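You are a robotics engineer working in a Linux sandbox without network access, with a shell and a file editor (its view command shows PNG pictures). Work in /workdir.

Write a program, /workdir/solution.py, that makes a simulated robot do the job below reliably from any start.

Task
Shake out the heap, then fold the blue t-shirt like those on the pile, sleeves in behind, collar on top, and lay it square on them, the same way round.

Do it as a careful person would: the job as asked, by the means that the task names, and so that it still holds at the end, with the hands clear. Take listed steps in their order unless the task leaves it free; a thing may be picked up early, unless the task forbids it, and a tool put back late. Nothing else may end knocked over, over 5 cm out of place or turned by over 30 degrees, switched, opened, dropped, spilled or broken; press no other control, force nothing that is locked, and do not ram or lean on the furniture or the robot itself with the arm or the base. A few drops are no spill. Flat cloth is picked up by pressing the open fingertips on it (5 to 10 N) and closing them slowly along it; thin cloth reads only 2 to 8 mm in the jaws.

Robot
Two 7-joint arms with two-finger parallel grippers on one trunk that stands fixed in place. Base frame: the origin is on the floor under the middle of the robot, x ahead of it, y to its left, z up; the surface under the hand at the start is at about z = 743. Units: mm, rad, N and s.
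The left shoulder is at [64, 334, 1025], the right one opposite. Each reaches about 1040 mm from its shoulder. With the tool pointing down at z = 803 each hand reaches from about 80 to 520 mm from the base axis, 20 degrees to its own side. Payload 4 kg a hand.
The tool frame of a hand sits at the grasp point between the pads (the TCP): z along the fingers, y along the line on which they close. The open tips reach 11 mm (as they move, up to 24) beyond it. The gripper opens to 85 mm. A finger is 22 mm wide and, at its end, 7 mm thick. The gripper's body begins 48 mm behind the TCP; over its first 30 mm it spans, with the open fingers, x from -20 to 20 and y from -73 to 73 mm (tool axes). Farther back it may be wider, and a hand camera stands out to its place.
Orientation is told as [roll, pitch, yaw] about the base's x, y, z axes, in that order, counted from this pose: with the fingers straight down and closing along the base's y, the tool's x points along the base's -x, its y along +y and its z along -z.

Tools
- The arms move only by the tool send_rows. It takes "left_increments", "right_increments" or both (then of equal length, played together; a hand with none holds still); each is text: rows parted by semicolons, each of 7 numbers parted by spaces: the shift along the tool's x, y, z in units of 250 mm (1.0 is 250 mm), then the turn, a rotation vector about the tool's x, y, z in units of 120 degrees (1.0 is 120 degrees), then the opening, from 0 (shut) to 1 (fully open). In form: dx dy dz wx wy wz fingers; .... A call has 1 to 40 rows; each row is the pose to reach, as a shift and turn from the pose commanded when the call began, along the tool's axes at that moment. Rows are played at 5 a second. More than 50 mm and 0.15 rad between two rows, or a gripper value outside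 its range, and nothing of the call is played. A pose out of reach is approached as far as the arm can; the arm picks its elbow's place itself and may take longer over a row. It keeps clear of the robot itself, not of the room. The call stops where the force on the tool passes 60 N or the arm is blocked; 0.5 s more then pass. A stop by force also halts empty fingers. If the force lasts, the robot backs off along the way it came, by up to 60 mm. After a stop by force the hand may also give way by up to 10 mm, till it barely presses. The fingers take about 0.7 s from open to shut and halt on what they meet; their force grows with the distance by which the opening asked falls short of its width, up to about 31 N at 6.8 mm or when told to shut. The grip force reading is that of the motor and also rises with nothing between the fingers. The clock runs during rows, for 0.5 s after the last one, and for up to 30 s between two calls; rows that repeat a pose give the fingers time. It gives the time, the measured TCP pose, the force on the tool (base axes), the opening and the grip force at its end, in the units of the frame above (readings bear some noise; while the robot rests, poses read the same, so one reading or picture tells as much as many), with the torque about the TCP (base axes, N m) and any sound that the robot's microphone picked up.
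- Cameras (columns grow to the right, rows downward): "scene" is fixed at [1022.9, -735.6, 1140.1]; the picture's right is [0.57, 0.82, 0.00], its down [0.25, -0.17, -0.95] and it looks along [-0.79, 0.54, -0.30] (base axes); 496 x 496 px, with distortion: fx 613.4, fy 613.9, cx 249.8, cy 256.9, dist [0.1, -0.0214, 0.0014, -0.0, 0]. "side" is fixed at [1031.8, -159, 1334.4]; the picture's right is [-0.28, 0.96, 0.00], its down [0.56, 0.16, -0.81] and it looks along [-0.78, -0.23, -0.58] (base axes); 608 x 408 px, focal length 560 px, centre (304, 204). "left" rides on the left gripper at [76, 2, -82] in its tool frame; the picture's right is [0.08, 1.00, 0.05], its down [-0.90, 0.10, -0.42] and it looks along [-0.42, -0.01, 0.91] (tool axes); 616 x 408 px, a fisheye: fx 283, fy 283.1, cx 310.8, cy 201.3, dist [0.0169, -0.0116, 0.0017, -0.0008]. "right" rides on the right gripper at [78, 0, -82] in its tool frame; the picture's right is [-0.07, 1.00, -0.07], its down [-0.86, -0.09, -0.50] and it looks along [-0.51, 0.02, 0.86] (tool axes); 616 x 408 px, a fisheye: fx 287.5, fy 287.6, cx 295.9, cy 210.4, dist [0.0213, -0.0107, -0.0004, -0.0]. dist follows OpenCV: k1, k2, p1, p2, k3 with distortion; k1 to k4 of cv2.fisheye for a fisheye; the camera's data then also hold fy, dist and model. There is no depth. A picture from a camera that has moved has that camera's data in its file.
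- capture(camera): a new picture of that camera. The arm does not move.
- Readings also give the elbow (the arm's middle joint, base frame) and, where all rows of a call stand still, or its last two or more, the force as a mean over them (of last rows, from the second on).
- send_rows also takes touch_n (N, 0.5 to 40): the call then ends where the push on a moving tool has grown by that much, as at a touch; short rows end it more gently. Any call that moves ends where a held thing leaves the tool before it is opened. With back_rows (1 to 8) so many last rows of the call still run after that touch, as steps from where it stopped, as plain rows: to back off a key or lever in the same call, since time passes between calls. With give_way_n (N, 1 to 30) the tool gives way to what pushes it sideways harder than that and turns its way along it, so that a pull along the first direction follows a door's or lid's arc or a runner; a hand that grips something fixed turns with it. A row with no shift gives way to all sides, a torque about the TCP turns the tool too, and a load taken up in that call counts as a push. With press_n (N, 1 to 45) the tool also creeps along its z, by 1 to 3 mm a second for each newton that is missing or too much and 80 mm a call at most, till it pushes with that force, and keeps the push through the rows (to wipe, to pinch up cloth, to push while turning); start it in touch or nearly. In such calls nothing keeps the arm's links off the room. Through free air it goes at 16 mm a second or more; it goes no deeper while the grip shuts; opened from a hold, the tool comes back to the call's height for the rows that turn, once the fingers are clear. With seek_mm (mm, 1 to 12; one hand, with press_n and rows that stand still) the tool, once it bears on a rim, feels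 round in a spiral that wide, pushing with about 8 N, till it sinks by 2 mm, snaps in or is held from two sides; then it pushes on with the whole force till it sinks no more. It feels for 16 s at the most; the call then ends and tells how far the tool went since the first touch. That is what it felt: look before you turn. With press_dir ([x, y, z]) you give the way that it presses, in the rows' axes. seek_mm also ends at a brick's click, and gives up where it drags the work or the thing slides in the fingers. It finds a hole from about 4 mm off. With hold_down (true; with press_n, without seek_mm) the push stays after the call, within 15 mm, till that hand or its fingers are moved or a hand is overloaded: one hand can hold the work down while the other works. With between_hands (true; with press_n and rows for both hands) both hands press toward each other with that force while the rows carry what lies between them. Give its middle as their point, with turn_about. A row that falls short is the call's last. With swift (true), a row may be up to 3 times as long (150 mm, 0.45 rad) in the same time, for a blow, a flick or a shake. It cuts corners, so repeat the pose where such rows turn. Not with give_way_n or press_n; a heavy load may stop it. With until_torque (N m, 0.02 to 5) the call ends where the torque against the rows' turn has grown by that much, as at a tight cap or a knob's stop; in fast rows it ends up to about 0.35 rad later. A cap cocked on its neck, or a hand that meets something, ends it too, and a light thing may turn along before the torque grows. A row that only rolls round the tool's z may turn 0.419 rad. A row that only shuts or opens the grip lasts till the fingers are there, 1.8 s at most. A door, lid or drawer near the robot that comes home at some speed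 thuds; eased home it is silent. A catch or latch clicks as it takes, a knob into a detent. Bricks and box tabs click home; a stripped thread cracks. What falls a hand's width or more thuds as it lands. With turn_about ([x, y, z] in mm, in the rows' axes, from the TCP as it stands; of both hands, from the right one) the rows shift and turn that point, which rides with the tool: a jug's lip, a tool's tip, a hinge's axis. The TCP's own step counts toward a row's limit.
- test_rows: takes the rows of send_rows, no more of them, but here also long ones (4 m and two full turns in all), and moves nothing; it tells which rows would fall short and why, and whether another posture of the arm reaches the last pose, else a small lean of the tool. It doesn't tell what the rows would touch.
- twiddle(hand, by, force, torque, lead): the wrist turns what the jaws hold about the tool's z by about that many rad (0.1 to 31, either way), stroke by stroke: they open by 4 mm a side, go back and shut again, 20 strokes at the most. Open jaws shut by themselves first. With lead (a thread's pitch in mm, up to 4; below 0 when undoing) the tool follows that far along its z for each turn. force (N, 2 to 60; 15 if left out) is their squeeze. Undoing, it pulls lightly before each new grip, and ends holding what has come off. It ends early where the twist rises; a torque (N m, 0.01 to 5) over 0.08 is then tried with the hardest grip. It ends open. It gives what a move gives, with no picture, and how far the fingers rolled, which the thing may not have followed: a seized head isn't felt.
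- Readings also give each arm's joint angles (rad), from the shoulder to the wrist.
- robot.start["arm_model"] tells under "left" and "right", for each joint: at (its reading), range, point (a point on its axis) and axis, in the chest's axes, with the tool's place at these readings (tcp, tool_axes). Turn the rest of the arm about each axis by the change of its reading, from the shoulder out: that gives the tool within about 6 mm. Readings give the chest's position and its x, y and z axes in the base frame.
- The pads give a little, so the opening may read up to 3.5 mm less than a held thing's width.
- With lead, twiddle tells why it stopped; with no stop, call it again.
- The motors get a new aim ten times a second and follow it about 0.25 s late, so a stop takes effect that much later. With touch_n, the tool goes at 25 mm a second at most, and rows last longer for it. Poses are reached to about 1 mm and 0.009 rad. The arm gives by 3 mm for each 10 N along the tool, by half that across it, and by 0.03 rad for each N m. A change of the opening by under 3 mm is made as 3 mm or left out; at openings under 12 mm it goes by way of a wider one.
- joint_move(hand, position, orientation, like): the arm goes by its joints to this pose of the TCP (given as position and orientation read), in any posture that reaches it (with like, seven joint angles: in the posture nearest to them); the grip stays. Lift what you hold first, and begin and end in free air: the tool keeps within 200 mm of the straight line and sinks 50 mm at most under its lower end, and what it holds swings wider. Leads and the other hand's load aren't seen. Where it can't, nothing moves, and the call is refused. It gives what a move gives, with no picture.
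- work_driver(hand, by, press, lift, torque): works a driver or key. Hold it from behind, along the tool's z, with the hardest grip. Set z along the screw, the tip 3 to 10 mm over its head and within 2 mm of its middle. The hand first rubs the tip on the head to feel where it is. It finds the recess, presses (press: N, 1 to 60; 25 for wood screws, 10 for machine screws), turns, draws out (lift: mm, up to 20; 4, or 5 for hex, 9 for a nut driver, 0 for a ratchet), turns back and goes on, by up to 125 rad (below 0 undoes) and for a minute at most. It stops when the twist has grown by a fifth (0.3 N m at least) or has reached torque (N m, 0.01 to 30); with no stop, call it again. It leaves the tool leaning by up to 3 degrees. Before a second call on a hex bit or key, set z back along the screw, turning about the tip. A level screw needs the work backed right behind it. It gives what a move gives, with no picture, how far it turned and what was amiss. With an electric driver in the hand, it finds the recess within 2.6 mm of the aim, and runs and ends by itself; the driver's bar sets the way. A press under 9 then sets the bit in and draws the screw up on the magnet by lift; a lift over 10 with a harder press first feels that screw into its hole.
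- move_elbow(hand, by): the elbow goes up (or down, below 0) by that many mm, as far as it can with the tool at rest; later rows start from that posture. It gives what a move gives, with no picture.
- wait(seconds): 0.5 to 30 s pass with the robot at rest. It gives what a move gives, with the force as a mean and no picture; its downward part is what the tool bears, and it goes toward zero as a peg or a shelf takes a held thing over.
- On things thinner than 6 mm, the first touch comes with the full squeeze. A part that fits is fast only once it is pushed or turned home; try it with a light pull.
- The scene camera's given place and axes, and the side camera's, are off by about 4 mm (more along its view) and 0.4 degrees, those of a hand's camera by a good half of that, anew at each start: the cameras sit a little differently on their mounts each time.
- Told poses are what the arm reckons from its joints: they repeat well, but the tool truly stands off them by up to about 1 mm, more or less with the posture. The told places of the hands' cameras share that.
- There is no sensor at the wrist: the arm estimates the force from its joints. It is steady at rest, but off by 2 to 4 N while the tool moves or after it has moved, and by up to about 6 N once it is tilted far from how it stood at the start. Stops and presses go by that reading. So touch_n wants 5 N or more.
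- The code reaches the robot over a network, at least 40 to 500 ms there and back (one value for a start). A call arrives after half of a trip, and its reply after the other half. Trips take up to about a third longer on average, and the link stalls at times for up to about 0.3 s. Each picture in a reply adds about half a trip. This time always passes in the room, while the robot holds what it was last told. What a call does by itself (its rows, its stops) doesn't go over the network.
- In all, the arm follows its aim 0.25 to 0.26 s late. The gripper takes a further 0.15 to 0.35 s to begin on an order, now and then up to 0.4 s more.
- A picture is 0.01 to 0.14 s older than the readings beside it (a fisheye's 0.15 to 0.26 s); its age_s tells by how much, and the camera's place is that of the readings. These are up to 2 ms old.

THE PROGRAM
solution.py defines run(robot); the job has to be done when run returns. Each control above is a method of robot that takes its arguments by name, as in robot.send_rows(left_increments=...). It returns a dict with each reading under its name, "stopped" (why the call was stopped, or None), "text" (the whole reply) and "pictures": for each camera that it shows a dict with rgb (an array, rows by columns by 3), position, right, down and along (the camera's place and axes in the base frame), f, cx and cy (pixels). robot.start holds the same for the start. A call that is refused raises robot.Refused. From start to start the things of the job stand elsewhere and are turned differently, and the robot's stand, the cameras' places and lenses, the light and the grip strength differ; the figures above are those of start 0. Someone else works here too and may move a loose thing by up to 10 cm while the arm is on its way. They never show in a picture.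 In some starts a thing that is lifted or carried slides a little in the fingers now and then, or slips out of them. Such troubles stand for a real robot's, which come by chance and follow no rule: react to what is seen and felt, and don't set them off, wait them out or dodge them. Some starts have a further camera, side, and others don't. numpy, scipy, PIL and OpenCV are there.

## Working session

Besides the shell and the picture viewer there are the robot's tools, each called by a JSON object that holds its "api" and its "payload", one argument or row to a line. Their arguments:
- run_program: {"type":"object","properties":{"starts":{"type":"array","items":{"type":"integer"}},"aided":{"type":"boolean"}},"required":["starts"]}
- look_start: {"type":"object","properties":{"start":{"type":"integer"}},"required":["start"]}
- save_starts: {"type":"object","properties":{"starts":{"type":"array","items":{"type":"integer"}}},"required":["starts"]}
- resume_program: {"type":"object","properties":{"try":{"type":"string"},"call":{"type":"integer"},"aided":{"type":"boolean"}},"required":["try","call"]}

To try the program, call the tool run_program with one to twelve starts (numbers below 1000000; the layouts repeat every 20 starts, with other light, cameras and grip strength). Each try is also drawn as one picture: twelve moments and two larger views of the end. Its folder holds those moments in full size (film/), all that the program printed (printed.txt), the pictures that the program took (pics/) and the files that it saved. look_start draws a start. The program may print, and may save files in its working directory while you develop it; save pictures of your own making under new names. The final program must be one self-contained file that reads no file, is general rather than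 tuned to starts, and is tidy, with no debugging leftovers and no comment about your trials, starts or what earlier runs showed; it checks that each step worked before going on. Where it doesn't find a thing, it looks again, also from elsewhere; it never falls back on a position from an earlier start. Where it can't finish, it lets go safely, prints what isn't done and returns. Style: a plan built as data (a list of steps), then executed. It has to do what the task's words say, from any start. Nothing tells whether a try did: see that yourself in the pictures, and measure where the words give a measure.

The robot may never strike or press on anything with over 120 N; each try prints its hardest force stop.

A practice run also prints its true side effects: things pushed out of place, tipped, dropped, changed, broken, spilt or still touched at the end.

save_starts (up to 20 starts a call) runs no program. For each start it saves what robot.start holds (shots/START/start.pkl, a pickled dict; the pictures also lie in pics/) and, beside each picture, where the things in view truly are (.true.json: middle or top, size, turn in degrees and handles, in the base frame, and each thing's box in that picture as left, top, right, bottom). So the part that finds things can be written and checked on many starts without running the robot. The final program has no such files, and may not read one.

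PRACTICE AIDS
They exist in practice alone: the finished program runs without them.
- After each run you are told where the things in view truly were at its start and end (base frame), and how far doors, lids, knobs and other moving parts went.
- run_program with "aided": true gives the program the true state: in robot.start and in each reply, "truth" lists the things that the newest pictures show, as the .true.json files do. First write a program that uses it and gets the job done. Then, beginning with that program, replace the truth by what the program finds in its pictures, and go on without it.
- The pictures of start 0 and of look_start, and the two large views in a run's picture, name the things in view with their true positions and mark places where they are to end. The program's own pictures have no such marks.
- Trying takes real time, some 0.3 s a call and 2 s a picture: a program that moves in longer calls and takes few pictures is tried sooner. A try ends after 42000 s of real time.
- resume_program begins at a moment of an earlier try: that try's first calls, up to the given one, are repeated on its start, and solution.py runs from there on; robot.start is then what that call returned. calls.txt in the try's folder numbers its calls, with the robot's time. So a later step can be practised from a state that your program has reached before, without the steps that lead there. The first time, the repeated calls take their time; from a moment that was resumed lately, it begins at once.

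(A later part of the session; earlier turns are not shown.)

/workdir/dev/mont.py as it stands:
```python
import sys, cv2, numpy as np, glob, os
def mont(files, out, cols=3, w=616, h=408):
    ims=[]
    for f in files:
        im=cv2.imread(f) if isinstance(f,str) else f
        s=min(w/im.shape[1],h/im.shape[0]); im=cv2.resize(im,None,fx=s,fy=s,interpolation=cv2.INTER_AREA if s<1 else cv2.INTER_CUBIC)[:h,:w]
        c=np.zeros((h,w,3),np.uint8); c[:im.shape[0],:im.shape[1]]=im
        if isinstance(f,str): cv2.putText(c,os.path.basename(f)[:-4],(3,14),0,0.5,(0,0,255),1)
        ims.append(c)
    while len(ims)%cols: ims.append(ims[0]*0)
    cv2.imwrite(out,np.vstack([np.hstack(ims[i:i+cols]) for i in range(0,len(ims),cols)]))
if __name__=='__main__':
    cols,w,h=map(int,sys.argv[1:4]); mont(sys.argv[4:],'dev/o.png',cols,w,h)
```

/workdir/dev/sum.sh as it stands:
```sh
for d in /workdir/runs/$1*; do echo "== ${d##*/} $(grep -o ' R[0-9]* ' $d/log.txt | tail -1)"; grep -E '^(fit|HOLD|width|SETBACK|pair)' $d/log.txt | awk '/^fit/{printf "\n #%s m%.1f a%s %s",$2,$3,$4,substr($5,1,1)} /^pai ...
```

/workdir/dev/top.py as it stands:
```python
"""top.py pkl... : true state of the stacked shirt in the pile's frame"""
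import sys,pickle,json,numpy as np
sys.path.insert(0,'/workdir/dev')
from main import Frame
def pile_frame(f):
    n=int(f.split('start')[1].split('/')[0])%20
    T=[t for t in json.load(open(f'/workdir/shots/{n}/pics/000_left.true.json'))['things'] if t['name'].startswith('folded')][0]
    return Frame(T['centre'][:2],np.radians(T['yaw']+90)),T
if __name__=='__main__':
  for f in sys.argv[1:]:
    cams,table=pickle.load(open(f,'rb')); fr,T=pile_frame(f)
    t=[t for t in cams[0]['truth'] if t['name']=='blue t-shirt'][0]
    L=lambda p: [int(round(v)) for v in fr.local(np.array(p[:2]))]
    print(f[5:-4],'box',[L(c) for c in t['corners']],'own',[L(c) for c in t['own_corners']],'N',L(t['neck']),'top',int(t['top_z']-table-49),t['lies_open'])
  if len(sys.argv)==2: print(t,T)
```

```bash
cd /workdir; sh dev/sum.sh 023 | cut -c1-400; python3 dev/top.py runs/023*/top*.pkl; python3 dev/tv.py 6 320 runs/023*/top*.pkl
```

```text
== 023_start81  R5170 
 #3 m21.6 a0.38 F >/0 f24 w419 #4 m18.6 a0.58 T >/1 f51 w345 #5 m4.4 a0.94 F >3/2 f59 !fingers #6 m19.2 a0.47 F >/0 f21 w486 #7 m20.8 a0.54 F >/1 f61 w287 #8 m21.9 a0.47 F >trail/ f61 #9 m19.0 a0.44 F >/0 f37 w502 #10 m10.7 a0.78 F >1/1 f26 w304 #11 m6.7 a0.92 T >0/2 f23 w251 #12 m3.1 a0.98 F !straight
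== 023_start84  R4830 
 #3 m22.7 a0.29 F >/0 f14 w448 #4 m24.1 a0.40 F >/1 f96 w280 #5 m9.4 a0.75 T >1/2 f27 !fingers #6 m22.3 a0.38 F >/0 f33 w507 #7 m19.8 a0.66 T >trail/ f33 #8 m23.1 a0.32 T >/0 f32 w490 #9 m21.1 a0.53 T >/1 f45 w361 #10 m7.4 a0.91 T >0/2 f95 w251 #11 m5.4 a0.93 F >0/3 f27 w251 #12 m4.7 a0.95 F
== 023_start85  R5301 
 #3 m22.6 a0.28 F >/0 f17 w466 #4 m22.8 a0.42 F >/1 f-95 w333 #5 m9.2 a0.83 F >4/2 f-35 w336 #6 m6.2 a0.91 F >0/3 f-73 !fingers #7 m21.4 a0.37 F >trail/ f-73 #8 m22.2 a0.33 F >/0 f39 w441 #9 m22.6 a0.66 T >/1 f95 w290 #10 m11.1 a0.73 F >1/2 f44 w293 #11 m8.6 a0.79 T >0/3 f40 !cloth #12 m8.9 a0.79 T >0/0 f39 w251 #13 m9.1 a0.85 F >1/1 f21 w274 #14 m5.3 a0.90 T >0/2 f24 w251 #15 m5.6 a0.92 F !pile
== 023_start88  R4362 
 #3 m25.0 a0.34 T >/0 f23 w472 #4 m20.7 a0.50 T >trail/ f23 #5 m24.7 a0.35 T >/0 f37 w501 #6 m16.9 a0.57 F >/1 f94 w291 #7 m7.8 a0.82 T >0/2 f31 w251 #8 m6.6 a0.94 F >0/3 f30 w252 #9 m5.0 a0.95 F >1/4 f23 w307 #10 m8.6 a0.84 T >0/5 f28 w251 #11 m6.6 a0.89 F !straight
== 023_start89  R3940 
 #3 m20.5 a0.37 F >/0 f32 w439 #4 m26.1 a0.47 T >/1 f54 w273 #5 m11.2 a0.73 F >3/2 f53 w376 #6 m7.2 a0.93 T >1/3 f-58 w278 #7 m4.0 a0.94 T >0/4 f25 w251 #8 m3.6 a0.96 F !straight
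== 023_start91  R4909 
 #3 m23.1 a0.31 T >/0 f38 w412 #4 m24.9 a0.57 T >/1 f100 !fingers #5 m28.8 a0.36 T >/0 f25 !fingers #6 m23.6 a0.28 F >/0 f-76 w452 #7 m20.0 a0.48 F >/1 f80 w266 #8 m21.2 a0.43 F >trail/ f80 #9 m23.9 a0.32 F >/0 f33 w461 #10 m21.5 a0.44 F >/1 f62 w274 #11 m15.4 a0.70 T >3/2 f-73 w313 #12 m9.9 a0.83 T >1/3 f-42 !fingers
== 023_start92  R4325 
 #3 m22.0 a0.33 F >/0 f32 w483 #4 m24.6 a0.38 T >trail/ f32 #5 m27.0 a0.41 T >/0 f26 w507 #6 m17.9 a0.65 F >/1 f91 w287 #7 m11.1 a0.75 T >3/2 f-66 w349 #8 m11.2 a0.82 T >1/3 f-52 w245 #9 m8.9 a0.90 T >0/4 f25 w251 #10 m3.6 a0.95 F !straight !pile
== 023_start94  R3059 
 #3 m23.4 a0.26 F >trail/ f0 #4 m21.7 a0.43 F >/0 f29 w507 #5 m19.2 a0.67 F >/1 f90 w202 #6 m11.8 a0.70 F >1/2 f48 w271 #7 m5.5 a0.92 F >4/3 f-46 w357 #8 m5.2 a0.95 F >0/4 f-82 w251 #9 m4.1 a0.96 F !reached
== 023_start96  R4819 
 #3 m23.5 a0.34 T >/0 f36 w456 #4 m22.6 a0.57 T >/1 f87 w210 #5 m15.1 a0.65 T >1/2 f35 w192 #6 m12.4 a0.72 T >1/3 f29 w211 #7 m10.9 a0.74 T >2/4 f44 !fingers #8 m23.3 a0.29 F >/0 f-52 w371 #9 m12.6 a0.69 F >1/1 f38 w272 #10 m8.8 a0.79 F >4/2 f-54 w323 #11 m8.3 a0.87 F >0/3 f-78 w251 #12 m3.3 a0.96 F
== 023_start97  R4050 
 #3 m21.4 a0.35 F >/0 f32 w412 #4 m22.5 a0.53 T >/1 f50 w274 #5 m9.7 a0.78 F >3/2 f58 w346 #6 m3.6 a0.95 T >1/3 f-54 w289 #7 m3.5 a0.94 T >0/4 f25 w251 #8 m3.5 a0.95 F !straight !pile
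== 023_start98  R3825 
 #3 m22.0 a0.34 F >/0 f7 w409 #4 m14.0 a0.72 T >1/1 f-72 w272 #5 m5.7 a0.90 T >0/2 f25 w252 #6 m4.5 a0.93 F >0/3 f26 w251 #7 m3.5 a0.96 F !straight !pile
== 023_start99  R4470 
 #3 m22.9 a0.30 F >/0 f23 w411 #4 m23.3 a0.39 T >/1 f54 w387 #5 m18.9 a0.57 F >/2 f-73 w313 #6 m15.5 a0.70 F >/3 f73 w305 #7 m12.8 a0.75 T >3/4 f-85 w287 #8 m6.7 a0.93 T >1/5 f-48 w255 #9 m8.4 a0.79 T >0/6 f27 w251 #10 m10.8 a0.79 F >1/7 f26 w257 #11 m12.1 a0.71 T >1/8 f26 w256 #12 m12.2 a0.70 T >2/9 f36 w315 #13 m10.9 a0.73 F !flat
023_start81/top22 box [[103, -111], [-94, -111], [-75, 71], [88, 74]] own [[33, 56], [-46, 42], [37, -17], [-45, -14]] N [11, 80] top 43 0.26
023_start81/top23 box [[102, -107], [-95, -110], [-75, 78], [87, 75]] own [[33, 58], [-47, 45], [37, -14], [-46, -10]] N [12, 84] top 42 0.26
023_start81/top24 box [[102, -105], [-94, -110], [-76, 79], [87, 75]] own [[33, 58], [-47, 45], [36, -13], [-46, -10]] N [11, 86] top 42 0.27
023_start84/top18 box [[90, -124], [-92, -111], [-74, 59], [90, 52]] own [[52, 57], [-34, 54], [-63, -29], [-15, -6]] N [13, 55] top 48 0.24
023_start84/top19 box [[91, -119], [-92, -99], [-75, 69], [90, 66]] own [[54, 59], [-30, 61], [-62, -21], [-14, 3]] N [11, 61] top 44 0.25
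023_start84/top20 box [[92, -117], [-92, -94], [-76, 72], [90, 68]] own [[54, 59], [-28, 62], [-62, -20], [-14, 4]] N [11, 62] top 44 0.24
023_start85/top21 box [[-96, -211], [-178, -183], [-58, 86], [89, 62]] own [[-136, -74], [-159, -129], [-22, -44], [77, -21]] N [-8, 75] top 35 0.34
023_start88/top20 box [[94, -107], [-89, -104], [-78, 101], [78, 70]] own [[50, 56], [-7, 41], [12, -21], [43, 41]] N [-33, 42] top 64 0.24
023_start89/top17 box [[86, -101], [-101, -99], [-76, 91], [85, 69]] own [[30, 71], [-46, 59], [15, -4], [-28, -14]] N [9, 93] top 48 0.25
023_start92/top18 box [[78, -133], [-91, -81], [-68, 50], [91, 71]] own [[55, 72], [-34, -48], [35, -41], [-33, -38]] N [12, 50] top 55 0.22
023_start92/top19 box [[90, -119], [-87, -82], [-71, 51], [95, 72]] own [[56, 82], [-33, -46], [34, -34], [-31, -32]] N [6, 65] top 49 0.23
023_start92/top20 box [[96, -112], [-83, -84], [-72, 51], [92, 77]] own [[52, 84], [-33, -46], [35, -32], [-30, -32]] N [6, 67] top 49 0.23
023_start96/top17 box [[-96, -107], [-88, 82], [81, 79], [79, -121]] own [[55, 73], [-41, 77], [23, -19], [10, -54]] N [-16, 59] top 43 0.27
023_start96/top18 box [[-90, -96], [-88, 89], [85, 91], [85, -107]] own [[59, 85], [-39, 89], [26, -8], [16, -41]] N [-9, 73] top 40 0.26
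023_start96/top19 box [[-90, -93], [-88, 92], [86, 93], [86, -104]] own [[60, 87], [-38, 91], [27, -6], [16, -39]] N [-9, 75] top 39 0.26
023_start97/top17 box [[-79, -106], [-91, 51], [74, 89], [112, -101]] own [[14, 78], [-43, 57], [36, -19], [-39, -28]] N [6, 78] top 51 0.25
023_start97/top18 box [[-79, -105], [-81, 72], [74, 91], [111, -94]] own [[13, 80], [-46, 60], [34, -15], [-46, -26]] N [4, 83] top 48 0.25
023_start97/top19 box [[-79, -105], [-83, 73], [74, 91], [111, -92]] own [[12, 81], [-47, 60], [33, -15], [-46, -25]] N [2, 84] top 48 0.25
023_start98/top16 box [[71, -45], [-122, -11], [-80, 169], [89, 140]] own [[39, 137], [-36, 134], [17, 68], [-49, 102]] N [0, 147] top 41 0.26
023_start98/top17 box [[91, -86], [-103, -56], [-62, 130], [110, 95]] own [[60, 96], [-25, 106], [34, 28], [-30, 56]] N [17, 114] top 37 0.27
023_start98/top18 box [[91, -91], [-105, -62], [-65, 124], [109, 87]] own [[59, 93], [-28, 106], [33, 25], [-30, 50]] N [15, 111] top 37 0.27
```

View /workdir/dev/o.png

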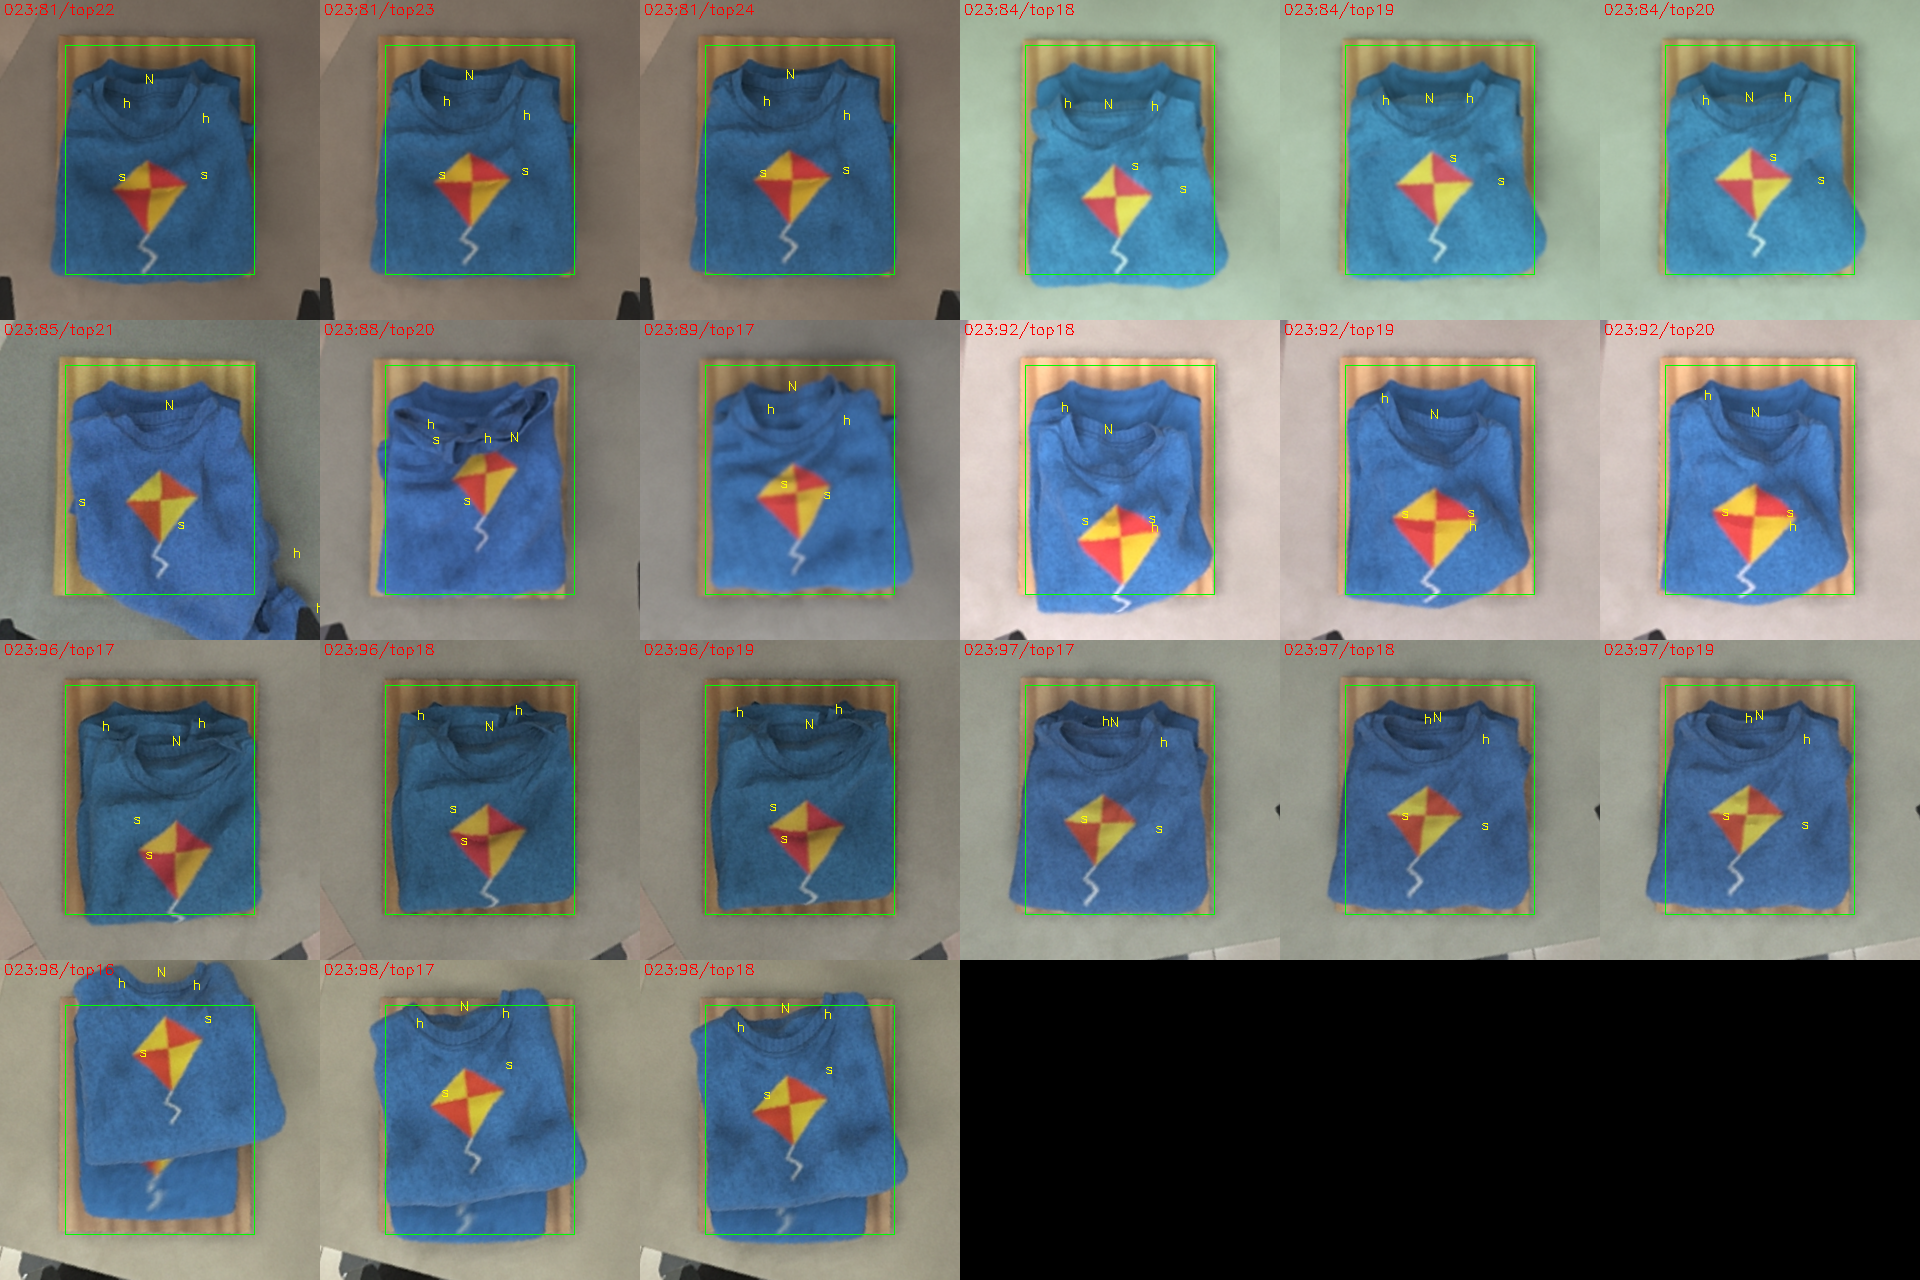

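```bash
cd /workdir && for s in 81 84 85 88 89 92 94 96 97 98; do echo == $s; sed -n '/STEP fold in the first/,$p' runs/023_start$s/log.txt | grep -E '^(side|sleeve|corner|SLIP|packet|stack|SETB)' | python3 -c "
import sys,re
print(re.sub(r'\n(sleeve|corner|stack|SETB)',r' | \1',re.sub(r' +',' ',re.sub(r'\.\d*','',sys.stdin.read()))),end='')"; done; grep -h -B2 'SETBACK the shirt is not in\|SETBACK the fingers' runs/023*/log.txt | cut -c1-130
```

```text
== 81
side -1 [155 156 153 153 154 156 213 241 218 161 ] | sleeve 316 154
side -1 [103 99 95 94 93 92 90 90 90 88] | corner 15 1
side -1 [95 97 96 96 94 94 92 92 91 89] | corner 9 0
side -1 [93 97 96 95 94 94 92 92 91 90]
side 1 [151 147 146 147 149 151 196 228 194 152] | sleeve 316 141
side 1 [158 145 129 120 113 106 101 100 94 92] | corner 69 -4
side 1 [ 89 93 96 98 101 105 106 104 101 98 ] | sleeve 276 19
side 1 [ 95 98 103 103 106 106 102 104 102 99] | sleeve 196 19
side 1 [ 98 99 101 102 101 109 109 107 104 101] | sleeve 276 22
side 1 [ 99 100 102 103 105 107 105 108 107 104] | SETBACK a side is not folded straight
packet [ 18 302] 1 195 248 [ 12 422] | stack 159 23
== 84
side -1 [153 153 153 154 154 153 196 224 237 184] | sleeve 316 137
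side -1 [100 98 94 91 88 84 83 83 83 81] | corner 13 0
side -1 [85 90 90 91 90 87 86 85 84 83]
side 1 [153 148 145 141 139 169 183 182 174 142] | sleeve 316 95
side 1 [156 147 139 129 118 113 106 100 94 94] | corner 68 -4
side 1 [91 92 91 94 94 99 98 98 97 92]
packet [ 6 303] 3 199 225 [ 6 417] | stack 142 15
== 85
side -1 [156 159 159 157 158 158 196 193 191 182] | sleeve 316 107
side -1 [131 146 120 102 98 94 91 89 94 100] | corner 60 19
side -1 [88 90 91 90 89 89 88 86 93 97]
side 1 [147 144 148 145 141 136 196 194 177 155] | sleeve 316 103
side 1 [147 144 146 139 132 125 119 110 102 93] | corner 61 15
side 1 [85 89 92 93 93 93 94 97 96 91]
packet [ 3 307 ] 1 203 246 [ 1 421] | stack 154 21 | SETBACK the shirt does not lie on the pile
== 88
side -1 [139 151 156 155 153 150 183 185 184 176] | sleeve 316 98
side -1 [ 97 106 106 104 100 96 92 91 94 96] | corner 18 22
side -1 [79 85 87 89 92 93 91 92 96 99]
side 1 [152 152 153 154 151 148 153 156 157 151] | sleeve 316 69
side 1 [142 166 157 147 135 112 102 104 103 104] | corner 78 18
side 1 [ 93 90 92 93 93 99 104 105 104 102] | sleeve 296 19
side 1 [ 94 101 98 97 93 94 93 99 98 100] | corner 15 21
side 1 [ 79 84 91 93 97 99 101 103 102 101] | sleeve 336 16
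side 1 [ 85 91 94 95 93 95 95 96 104 107] | SETBACK a side is not folded straight
packet [ 8 299] 1 187 248 [ 7 417] | stack 156 22
== 89
side -1 [156 156 153 152 154 156 207 215 193 159] | sleeve 316 122
side -1 [103 99 97 97 97 96 93 91 91 92] | corner 16 10
side -1 [89 95 98 98 98 97 95 92 92 93]
side 1 [146 146 146 147 148 147 195 229 197 160] | sleeve 316 140
side 1 [141 129 119 115 109 104 100 97 97 94 ] | corner 52 8
side 1 [ 84 87 91 96 98 100 101 101 99 96] | sleeve 276 14
side 1 [ 91 93 96 99 101 100 98 101 101 97] | sleeve 336 15
side 1 [ 93 95 99 102 104 104 103 102 99 102] | sleeve 216 18
side 1 [ 94 95 97 96 94 93 103 105 102 104] | SETBACK a side is not folded straight
packet [ 11 312] 1 190 239 [ 8 430] | stack 153 20
== 92
side -1 [151 151 151 153 154 156 209 225 209 166] | sleeve 316 133
side -1 [91 91 89 86 86 84 84 84 84 85]
side 1 [138 143 145 145 143 140 208 225 190 149] | sleeve 316 135
side 1 [137 137 129 116 108 105 99 96 93 90] | corner 49 8
side 1 [104 102 101 100 99 98 98 96 95 91] | corner 19 0
side 1 [ 97 99 99 101 100 100 101 98 98 93] | corner 11 -1
side 1 [ 89 95 100 102 101 102 103 100 99 94] | sleeve 276 17
side 1 [108 106 105 99 97 98 97 101 102 100] | SETBACK a side is not folded straight
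packet [ 13 302] 5 202 229 [ 14 419] | stack 150 19 | SETBACK the shirt does not lie square on the pile
== 94
side -1 [159 159 155 153 153 155 192 178 161 137 ] | sleeve 316 88
side -1 [162 161 151 133 117 100 90 102 91 92 ] | corner 76 11 | SETBACK the cloth cannot be reached
== 96
side -1 [155 158 155 155 160 158 196 192 178 140] | sleeve 316 102
side -1 [96 92 92 95 94 94 90 90 91 90]
side 1 [149 149 150 150 150 151 208 240 223 158] | sleeve 316 153
side 1 [136 133 98 85 81 82 86 88 90 88] | corner 52 5
side 1 [87 87 86 85 84 84 86 90 90 89]
packet [ -6 310] 1 183 220 [ -0 429] | stack 146 17
== 97
side -1 [156 158 154 153 154 157 209 234 209 161] | sleeve 316 147
side -1 [98 96 96 96 94 93 87 87 88 86] | corner 11 9
side -1 [95 99 99 99 97 94 88 87 88 84]
side 1 [150 146 143 144 146 146 188 224 195 163 ] | sleeve 316 138
side 1 [141 130 118 117 111 104 101 99 94 93] | corner 59 7
side 1 [ 82 88 91 94 97 100 99 98 95 93] | sleeve 256 13
side 1 [ 87 90 94 95 98 98 98 101 97 95] | sleeve 316 14
side 1 [ 89 91 95 96 100 101 101 99 102 101] | sleeve 356 16
side 1 [ 90 93 97 98 102 103 105 101 98 101] | SETBACK a side is not folded straight
packet [ 8 307] 0 191 229 [ 11 428] | stack 152 20 | SETBACK the shirt does not lie square on the pile
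== 98
side -1 [154 158 158 158 160 160 209 230 226 175] | sleeve 316 142
side -1 [107 104 102 96 94 93 92 91 94 93] | corner 19 13
side -1 [ 96 101 100 98 97 96 94 92 91 89]
side 1 [150 149 147 144 143 180 215 232 205 160] | sleeve 316 140
side 1 [150 140 112 104 103 96 97 98 97 91] | corner 63 10
side 1 [ 86 87 89 95 95 99 100 100 99 92 ] | sleeve 296 14
side 1 [ 93 94 92 96 96 100 99 101 105 97] | sleeve 356 18
side 1 [ 93 94 94 97 99 104 104 105 101 104] | sleeve 316 17
side 1 [ 95 96 94 97 98 102 103 103 106 108 ] | SETBACK a side is not folded straight
packet [ 14 312] 1 196 239 [ 12 431] | stack 154 21 | SETBACK the shirt does not lie square on the pile
  172 R1602 r[791, -770, 1195] e67 F-1.9 w3.6 J0.0,1.2,0.4 stopped in row 13 (right hand): the force on the tool changed by as muc
  174 R1636 l[566, -358, 1195] e1 F-2.5 w0.0 J0.4,1.0,1.0 r[751, -697, 1195] e2 F-1.2 w3.6 J0.0,1.2,0.3 
SETBACK the shirt is not in the fingers
--
  194 R1805 l[566, -355, 1191] e1 F-1.7 w6.9 J0.3,1.0,0.0 r[687, -578, 1191] e2 F-0.4 w4.8 J0.3,1.6,-1.4 
  196 R1846 r[764, -718, 1191] e125 F0.0 w4.8 J0.3,1.6,-1.4 stopped in row 4 (left hand): the held thing left the tool; the comman
SETBACK the shirt is not in the fingers
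--
  244 R2130 l[630, -285, 731] e4 F4.6 w2.5 J0.3,1.0,-0.3 r[397, -356, 731] e5 F10.3 w8.1 J-0.1,0.3,0.1 
  249 R2225 l[576, -308, 1192] e1 F2.4 w2.8 J0.4,1.2,-2.0 r[693, -522, 1192] e2 F1.3 w0.0 J-0.5,1.7,2.2 
SETBACK the shirt is not in the fingers
--
  471 R3921 l[640, -227, 731] e2 F4.5 w0.0 J0.3,1.1,0.2 r[799, -411, 731] e4 F5.4 w3.1 J0.2,1.3,-0.8 
  473 R3947 l[640, -227, 801] e1 F-0.6 w38.1 J0.3,1.2,0.2 r[799, -411, 801] e1 F-1.9 w38.1 J0.2,1.4,-0.8 
SETBACK the fingers missed the cloth
--
  142 R1098 l[566, -407, 1199] e3 F1.3 w6.1 J0.1,0.8,1.5 r[687, -630, 1199] e1 F1.1 w3.6 J0.3,1.5,-0.1 
  145 R1140 r[764, -770, 1199] e118 F-1.4 w3.6 J0.3,1.4,-0.1 stopped in row 5 (left hand): the held thing left the tool; the comma
SETBACK the shirt is not in the fingers
--
  198 R1734 l[566, -417, 1199] e1 F1.0 w4.7 J0.2,0.8,0.4 r[751, -756, 1199] e1 F-1.5 w5.8 J0.4,1.2,-0.2 
  202 R1833 r[815, -874, 1199] e39 F1.4 w0.0 J0.4,0.8,-0.1 stopped in row 13 (right hand): the held thing left the tool; the comma
SETBACK the shirt is not in the fingers
--
  545 R4669 r[755, -769, 1199] e136 F-0.8 w3.2 J-0.2,1.5,1.8 stopped in row 4 (right hand): the force on the tool changed by as mu
  547 R4686 l[566, -422, 1199] e1 F2.1 w0.0 J0.4,0.8,-0.9 r[681, -633, 1199] e1 F0.0 w3.6 J-0.2,1.5,1.8 
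SETBACK the shirt is not in the fingers
--
  274 R2483 l[606, -267, 1200] e2 F0.1 w2.0 J0.0,1.1,0.5 r[725, -485, 1200] e2 F-1.5 w4.0 J-0.2,1.6,-0.9 
  280 R2549 r[802, -626, 1200] e39 F-3.9 w0.0 J-0.1,1.3,-0.8 stopped in row 15 (right hand): the held thing left the tool; the com
SETBACK the shirt is not in the fingers
```

```bash
cd /workdir; ls; ls dev; sed -n 1,420p dev/main.py
```

```text
__pycache__
dev
pics
runs
shots
solution.py
start0
base.py
crop.py
data.py
dbg.py
e1.py
e10.py
e2.py
e3.py
e4.py
e5.py
e6.py
e7.py
e8.py
e9.py
fake.py
fit.py
fold.py
geo.py
h.py
job.py
lg.sh
main.py
main_016.py
main_017.py
main_019.py
maps.py
mk.sh
mont.py
o.png
o1.png
ov0.png
ov1.png
overview.py
real.py
sub.py
sum.sh
sv.py
t1.py
t2.py
t3.py
t4.py
t5.py
t6.py
t7.py
t8.py
t9.py
top.py
tv.py
uv.py
vs.py
x1.py
x2.py
zoom.py
"""Shakes out a t-shirt, folds it like those on the pile and lays it square on them.

The heap is shaken and spread until its outline is that of a shirt lying on its front.
The sleeves and the hem are folded onto its back, and the packet is turned over onto the pile.
Lengths are in mm and angles in rad, in the base frame.
"""
from collections import namedtuple
from itertools import permutations
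import pickle, time  # DEV

import cv2
import numpy as np
from scipy import ndimage
from scipy.spatial import cKDTree
from scipy.spatial.transform import Rotation as Rot
np.set_printoptions(precision=1, suppress=True, linewidth=200)  # DEV
T0 = time.time()  # DEV
def note(*a):  # DEV
    with open('log.txt', 'a') as f: print(*[f'{v:.2f}' if isinstance(v, float) else v for v in a], file=f)  # DEV

# The robot.
HANDS = ('left', 'right')
UP = np.array([0.0, 0.0, 1.0])
DOWN = np.diag([-1.0, 1.0, -1.0])
UPPER_ARM, FOREARM, WRIST = 420.8, 314.4, 309.5
OPEN = 85.0
THINNEST = 0.3          # shut jaws read more than this when they hold cloth
NEAREST_X = 355.0       # the left hand stays this far ahead, clear of the right arm,
LIFTING_X = 490.0       # and goes out this far as it rises
SPLAY = 0.48            # the left hand leans away by this much where the hands work close together
PRESS = 1.3             # fingertips are aimed this far into the table for a pinch
# Sections of a hand: distance behind the TCP, half depth, half width when shut, share of the opening.
HAND_SECTIONS = ((-15, 12, 10, 0.5), (20, 14, 22, 0.5), (50, 22, 35, 0.5), (85, 40, 66, 0),
                 (120, 46, 48, 0), (160, 48, 48, 0), (200, 48, 48, 0))

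# The table, and the grid onto which pictures are mapped.
NOMINAL_TABLE = 743.0
BOARD_RIM = 33.0
CELL = 2.0
MAP_X, MAP_Y = np.meshgrid(np.arange(1150, 150, -CELL), np.arange(350, -1250, -CELL), indexing='ij')
MAP = np.stack([MAP_X, MAP_Y], -1)
WORK_AREA = (MAP_X > 380) & (MAP_X < 1000) & (MAP_Y < 100) & (MAP_Y > -1100)
SEARCH_SPOTS = ((450, -750), (450, -430), (550, -150), (550, 50), (750, -350), (750, -700))

# The shirt: u runs to the right of its middle as seen from the front, v up from the hem.
HEM, CUFF, SEAM, SHOULDER, NECK, MOTIF = (150, 0), (247, 325), (138, 393), (122, 399), (0, 424), (0, 310)
HALF = np.array([HEM, (154, 255), (198, 240), CUFF, SEAM, (66, 420), (55, 435), (25, 424)], float)
PATTERN = np.vstack([HALF, HALF[::-1] * (-1, 1)])
SLEEVE_GRIP = 316       # the v at which a sleeve is taken to be folded in
COLLAR_GRIP = 80.0      # the folded shirt is carried this far from the collar, where the hem is held too
FACING = 0.5            # cloth is laid out along this heading, so the left hand reaches both its ends


def mirror(point):
    return -point[0], point[1]


# Where the left and the right hand may take a shirt whose outline misses the pattern by no more than misfit.
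# The first hold lays it on its front with the collar near; the others bring an earlier one into reach.
Hold = namedtuple('Hold', 'left right misfit', defaults=[16.3])
BY_SHOULDERS, BY_HEM = Hold(mirror(SHOULDER), SHOULDER, 9.0), Hold(mirror(HEM), HEM)
HOLDS = (BY_SHOULDERS, BY_HEM, Hold(mirror(SHOULDER), SHOULDER), Hold(HEM, CUFF), Hold(CUFF, HEM),
         Hold(mirror(CUFF), mirror(HEM)), Hold(SHOULDER, mirror(SHOULDER), 10.0), Hold(HEM, mirror(HEM)),
         Hold(SHOULDER, mirror(SHOULDER)), Hold(mirror(HEM), mirror(CUFF)))


class Setback(Exception):
    """A step did not come out as meant."""


class Slip(Setback):
    """The fingers hold no cloth."""


class Blocked(Setback):
    """The arms did not get to the end of a move."""


# ---------------------------------------------------------------- geometry

def unit(v):
    return np.asarray(v, float) / (np.linalg.norm(v) + 1e-12)


def heading(a):
    return np.array([np.cos(a), np.sin(a)])


def angle(v):
    return float(np.arctan2(v[1], v[0]))


def wrap(a, period=2 * np.pi):
    return (a + period / 2) % period - period / 2


def across(v):
    return np.array([-v[1], v[0]])


def at(xy, z):
    return np.array([xy[0], xy[1], z], float)


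def distance(a, b):
    return np.linalg.norm(np.subtract(a, b), axis=-1)


def resample(polygon, step):
    ring = np.vstack([polygon, polygon[:1]])
    s = np.r_[0, np.cumsum(distance(ring[1:], ring[:-1]))]
    return np.column_stack([np.interp(np.arange(0, s[-1], step), s, c) for c in ring.T])


class Frame:
    """Axes on the table: v along the direction, u to the left of it."""

    def __init__(self, origin, direction):
        self.origin, self.direction = np.asarray(origin, float), direction
        self.ahead = heading(direction)
        self.left = across(self.ahead)

    def place(self, u, v):
        return self.origin + self.left * u + self.ahead * v

    def local(self, xy):
        return (xy - self.origin) @ self.left, (xy - self.origin) @ self.ahead


class Box(Frame):
    """The smallest rectangle round some points, with its v axis nearest to a given direction."""

    def __init__(self, points, direction):
        centre, _, degrees = cv2.minAreaRect(points.astype('f4'))
        super().__init__(centre, wrap(direction + wrap(np.radians(degrees) - direction, np.pi / 2)))
        self.points = points
        self.width, self.length = (np.ptp(c) for c in self.local(points))

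    def beyond(self, xy):
        u, v = self.local(xy)
        return np.maximum(abs(u) - self.width / 2, abs(v) - self.length / 2)


# ---------------------------------------------------------------- arms

class Pose(namedtuple('Pose', 'p lean turn gap')):
    """The TCP, the way the fingers lean from straight down, the heading of the tool's x, the opening."""

    @property
    def axes(self):
        swing = Rot.from_rotvec([self.lean[1], -self.lean[0], 0])
        return (swing * Rot.from_euler('z', self.turn + np.pi)).as_matrix() @ DOWN

    @property
    def tips(self):
        """The middle between the fingertips, at the height of their lowest corner."""
        axes = self.axes
        out = 24 - 57 * (1 - np.sqrt(1 - ((self.gap / 2 - 6) / 57) ** 2))
        return self.p + axes[:, 2] * out - UP * (11 * abs(axes[2, 0]) + (self.gap / 2 + 7) * abs(axes[2, 1]))

    def shifted(self, by):
        return self._replace(p=self.p + by)

    def opened(self, gap):
        """Another opening, with the fingertips staying where they are."""
        other = self._replace(gap=gap)
        return other.shifted(self.tips - other.tips)


class Arms:
    """Moves both hands through absolute poses."""

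    def __init__(self, robot):
        self.robot = robot
        self.reading = start = robot.start
        self.shoulder, self.pose = {}, {}
        self.gripping = ()
        for hand in HANDS:
            self.shoulder[hand] = np.add(start['chest position'], start['arm_model'][hand]['point'][1])
            wound = start[hand + '_joint angles'][6] * (1 if hand == 'right' else -1)
            turn = self.bearing(hand, np.array(start[hand + '_position'])) + wound
            self.pose[hand] = Pose(None, None, turn, min(start[hand + '_gripper_width'], OPEN))
            self.sync(hand)

    def sync(self, hand):
        axes = Rot.from_euler('xyz', self.reading[hand + '_orientation']).as_matrix() @ DOWN
        lean = unit(axes[:2, 2]) * np.arccos(np.clip(-axes[2, 2], -1, 1))
        turn = angle(Rot.from_rotvec([-lean[1], lean[0], 0]).apply(axes[:, 0]))
        old = self.pose[hand]
        self.pose[hand] = Pose(np.array(self.reading[hand + '_position']), lean, old.turn + wrap(turn - old.turn), old.gap)

    def holds(self, hand):
        return self.pose[hand].gap == 0 and self.reading[hand + '_gripper_width'] > THINNEST

    def bearing(self, hand, point):
        return angle(point[:2] - self.shoulder[hand][:2])

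    def reaches(self, hand, pose):
        """Whether the wrist is in range and, with the elbow up, not bent too far."""
        fingers = pose.axes[:, 2]
        wrist = pose.p - WRIST * fingers - self.shoulder[hand]
        far = np.linalg.norm(wrist)
        if not 270 < far < 718:
            return False
        slant = np.arccos((FOREARM ** 2 + far ** 2 - UPPER_ARM ** 2) / (2 * FOREARM * far))
        out = wrist / far
        return np.arccos((out * np.cos(slant) - unit(UP - out * out[2]) * np.sin(slant)) @ fingers) < 1.9

    def reach(self, hand, tips, turn=None, lean=(0.0, 0.0), gap=0.0):
        """The pose with the fingertips there, leaning outward as little as the arm allows."""
        bearing = self.bearing(hand, tips)
        turn = bearing if turn is None else np.clip(turn, bearing - 2.3, bearing + 2.3)
        for more in np.arange(0, 1.9, 0.02):
            pose = Pose(np.zeros(3), lean + heading(bearing) * more, turn, gap)
            pose = pose.shifted(tips - pose.tips)
            if self.reaches(hand, pose):
                return pose
        note('unreachable', hand, tips)  # DEV
        raise Setback('a place is out of reach')

    def rows(self, paths):
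        texts = {}
        for hand, path in paths.items():
            back = self.pose[hand].axes.T
            rows = [(*(back @ (q.p - self.pose[hand].p) / 250),
                     *(Rot.from_matrix(back @ q.axes).as_rotvec() / np.radians(120)), q.gap / OPEN) for q in path]
            texts[hand + '_increments'] = '; '.join(' '.join(f'{v:.5f}' for v in row) for row in rows)
        return texts

    def route(self, way, step):
        """Rows through a list of stations, each of which gives a pose for the same hands."""
        paths = {hand: [self.pose[hand]] for hand in way[0]}
        for station in way:
            legs = [(path, path[-1], station[hand]) for hand, path in paths.items()]
            count = int(np.ceil(max(max(distance(a.p, b.p) / step, 1,
                                        np.hypot(distance(a.lean, b.lean) * 1.2, b.turn - a.turn) / 0.12)
                                    for _, a, b in legs)))
            for path, a, b in legs:
                path += [Pose(*(x + (y - x) * (i + 1) / count for x, y in zip(a, b))) for i in range(count)]
        return {hand: path[1:] for hand, path in paths.items()}

    def play(self, paths, **options):
        for first in range(0, max(map(len, paths.values())), 40):
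            part = {hand: path[first:first + 40] for hand, path in paths.items()}
            self.reading = self.robot.send_rows(**self.rows(part), **options)
            self.pose.update({hand: path[-1] for hand, path in part.items()})
            stopped = self.reading['stopped']
            short = max(distance(self.reading[hand + '_position'], self.pose[hand].p) for hand in part) > 20
            r = self.reading  # DEV
            note(f"  {r['clock']:.0f} R{time.time()-T0:.0f}", *[f"{h[0]}{np.round(self.pose[h].tips).astype(int).tolist()} e{distance(r[h+'_position'], self.pose[h].p):.0f} F{r[h+'_force'][2]} w{r[h+'_gripper_width']} J{r[h+'_joint angles'][2]:.1f},{r[h+'_joint angles'][5]:.1f},{r[h+'_joint angles'][6]:.1f}" for h in part], ' '.join(l for l in r['text'].split('\n') if ': [' not in l or 'joint' in l)[:600] if short and 'touch_n' not in options else (stopped or '')[:90])  # DEV
            if stopped or short:
                for hand in part:
                    self.sync(hand)
            if not all(self.holds(hand) for hand in self.gripping):
                raise Slip('the shirt is not in the fingers')
            if stopped and 'touch_n' in options:
                return True
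            if stopped:
                raise Setback('a move was stopped')
            if short:
                raise Blocked('a move fell short')
        return False

    def move(self, *way, step=44.0, rest=0, **options):
        """Goes through the stations and tells whether a touch ended the move."""
        paths = self.route(way + way[-1:] * rest, step)
        try:
            return self.play(paths, **options)
        except Blocked:
            self.raise_elbows()
            done = min(np.argmin([distance(q.p, self.pose[hand].p) for q in path]) for hand, path in paths.items())
            return self.play(self.route([dict(zip(paths, row)) for row in zip(*paths.values())][done:], step), **options)

    def raise_elbows(self):
        """Keeps the elbows, which drift sideways, out of the other arm's way."""
        for hand in HANDS[::-1]:
            self.reading = self.robot.move_elbow(hand=hand, by=200)
        note('  elbows', *[self.reading[h + '_joint angles'][2] for h in HANDS], self.reading['stopped'])  # DEV

    def untwist(self, hand):
        """Brings an arm whose wrist or shoulder has flipped over back into its usual posture."""
        joints = self.reading[hand + '_joint angles']
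        if joints[5] < 0 or abs(joints[2]) > 1.2:
            usual = [-self.bearing(hand, self.pose[hand].p), 0.2, 0.0, 1.6, 0.0, 1.3, 0.0]
            self.reading = self.robot.joint_move(hand=hand, position=self.reading[hand + '_position'],
                                                 orientation=self.reading[hand + '_orientation'], like=usual)
            note('untwist', hand, self.reading[hand + '_joint angles'], self.reading['stopped'])  # DEV
            self.sync(hand)

    def can_move(self, *way):
        paths = {hand: [station[hand] for station in way] for hand in way[0]}
        try:
            text = self.robot.test_rows(**self.rows(paths))['text']
        except self.robot.Refused as refusal:
            text = str(refusal)
        if 'every row is in reach' not in text: note('cannot', text[:300])  # DEV
        return 'every row is in reach' in text

    def pinch(self, poses, toward=(0, 0)):
        """Sets the open fingertips on the cloth and shuts them along it, toward one finger if asked."""
        if len(poses) > 1:
            self.move(raised(poses, 70))
            self.raise_elbows()
        self.move(raised(poses, 70), raised(poses, 35), rest=2)
        paths = {}
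        for hand, pose in poses.items():
            self.sync(hand)
            paths[hand] = [pose.shifted(UP * height) for height in (14, 4, 0)]
            for i, gap in enumerate([*np.linspace(pose.gap, 0, 7)[1:], 0]):
                # The slight twist keeps a row from waiting for the fingers.
                twisted = pose.opened(gap)._replace(turn=pose.turn + 0.008 * (1 - i % 2))
                paths[hand].append(twisted.shifted(at(toward, 0) * (pose.gap - gap) / 2))
        self.play(paths)
        if not all(self.holds(hand) for hand in poses):
            self.move({hand: self.pose[hand]._replace(gap=pose.gap) for hand, pose in poses.items()}, raised(poses, 70))
            raise Slip('the fingers missed the cloth')
        self.gripping = tuple(poses)

    def release(self, *way, **options):
        self.gripping = ()
        self.move(*way, **options)

    def let_go(self, hand):
        opened = self.pose[hand].opened(45)
        clear = opened.tips + UP * 100
        if hand == 'left':
            clear[:2] = max(clear[0], LIFTING_X), clear[1] + 60
        self.release({hand: opened}, {hand: self.reach(hand, clear, opened.turn, opened.lean, opened.gap)})


def raised(poses, height):
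    return {hand: pose.shifted(UP * height) for hand, pose in poses.items()}


class Pair:
    """Both hands as one bar, which faces at right angles to the line between them."""

    def __init__(self, arms, splay=0.0):
        self.arms, self.splay = arms, {'left': splay, 'right': 0.0}
        left, right = (arms.pose[hand].tips[:2] for hand in HANDS)
        self.centre, self.width, self.facing = (left + right) / 2, distance(left, right), facing_of(left, right)
        self.turn = {hand: arms.pose[hand].turn - self.facing for hand in HANDS}

    def at(self, centre, z, facing, pitch=0.0, gap=0.0):
        bar = Frame(centre, facing)
        return {hand: self.arms.reach(hand, at(bar.place(side * self.width / 2, 0), z), facing + self.turn[hand],
                                      bar.ahead * pitch - bar.left * self.splay[hand], gap)
                for hand, side in zip(HANDS, (1, -1))}


def facing_of(left, right):
    return wrap(angle(left - right) - np.pi / 2)


# ---------------------------------------------------------------- pictures

def to_cell(xy):
    return tuple(np.clip(np.round((MAP[0, 0, i] - xy[..., i]) / CELL).astype(int), 0, MAP.shape[i] - 1) for i in (0, 1))


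def contour(mask):
    ring = max(cv2.findContours(mask.astype('u1'), cv2.RETR_EXTERNAL, cv2.CHAIN_APPROX_NONE)[0], key=len)[:, 0]
    return ndimage.gaussian_filter1d(MAP[ring[:, 1], ring[:, 0]], 1.0, axis=0, mode='wrap')


def area(mask):
    return mask.sum() * CELL ** 2


def patches(mask, least):
    """The connected parts of a mask with at least that area, the largest first."""
    labels, _ = ndimage.label(mask)
    sizes = np.bincount(labels.ravel())[1:] * CELL ** 2
    return [labels == i + 1 for i in np.argsort(-sizes) if sizes[i] >= least]


def is_blue(colour):
    return ndimage.binary_opening(colour[..., 2] > 1.73 * colour[..., 0])


def is_motif(colour):
    return ndimage.binary_opening(colour[..., 0] > 1.6 * colour[..., 2])


class Picture:
    """A picture of the right hand's camera."""

    def __init__(self, arms):
        reply = arms.robot.capture(camera='right')
        self.camera, self.tool = reply['pictures']['right'], arms.pose['right']
        self.eye = np.array(self.camera['position'])
        self.truth = reply.get('truth')  # DEV

    def flatten(self, z, pile=None):
        """Its colours on the grid at that height, as shares of the table's, and how steeply each cell is seen."""
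        camera = self.camera
        rays = np.dstack([MAP, np.full(MAP_X.shape, z)]) - self.eye
        x, y, depth = (rays @ camera[name] for name in ('right', 'down', 'along'))
        off = np.hypot(x, y) + 1e-9
        theta = np.arctan2(off, depth)
        scale = theta * np.polyval([*camera['dist'][::-1], 1], theta ** 2) / off
        column, row = camera['f'] * x * scale + camera['cx'], camera['fy'] * y * scale + camera['cy']
        rows, columns = camera['rgb'].shape[:2]
        seen = (theta < 1.0) & (column > 2) & (column < columns - 3) & (row > 2) & (row < rows - 3)
        seen &= ~self.behind_fingers(rays)
        if pile:
            for height in (z, pile.top):
                seen &= pile.box.beyond(self.eye[:2] + rays[..., :2] * (self.eye[2] - height) / (self.eye[2] - z)) > 16
        colour = cv2.remap(camera['rgb'], column.astype('f4'), row.astype('f4'), cv2.INTER_LINEAR) + 6.0
        return colour / np.median(colour[seen & WORK_AREA], axis=0), seen * -rays[..., 2] / np.linalg.norm(rays, axis=-1)

    def behind_fingers(self, rays):
        axes, half = self.tool.axes, self.tool.gap / 2
        eye, rays = (self.eye - self.tool.p) @ axes, rays @ axes
        hidden = np.zeros(MAP_X.shape, bool)
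        for face in (14, -14):
            share = (face - eye[0]) / np.minimum(rays[..., 0], -1e-6)
            y, z = abs(eye[1] + share * rays[..., 1]), eye[2] + share * rays[..., 2]
            hidden |= (share < 1) & (z < 15) & (y < half + 16 + np.clip(-5 - z, 0, 45)) & ((y > half - 5) | (z < -22))
        return hidden
```

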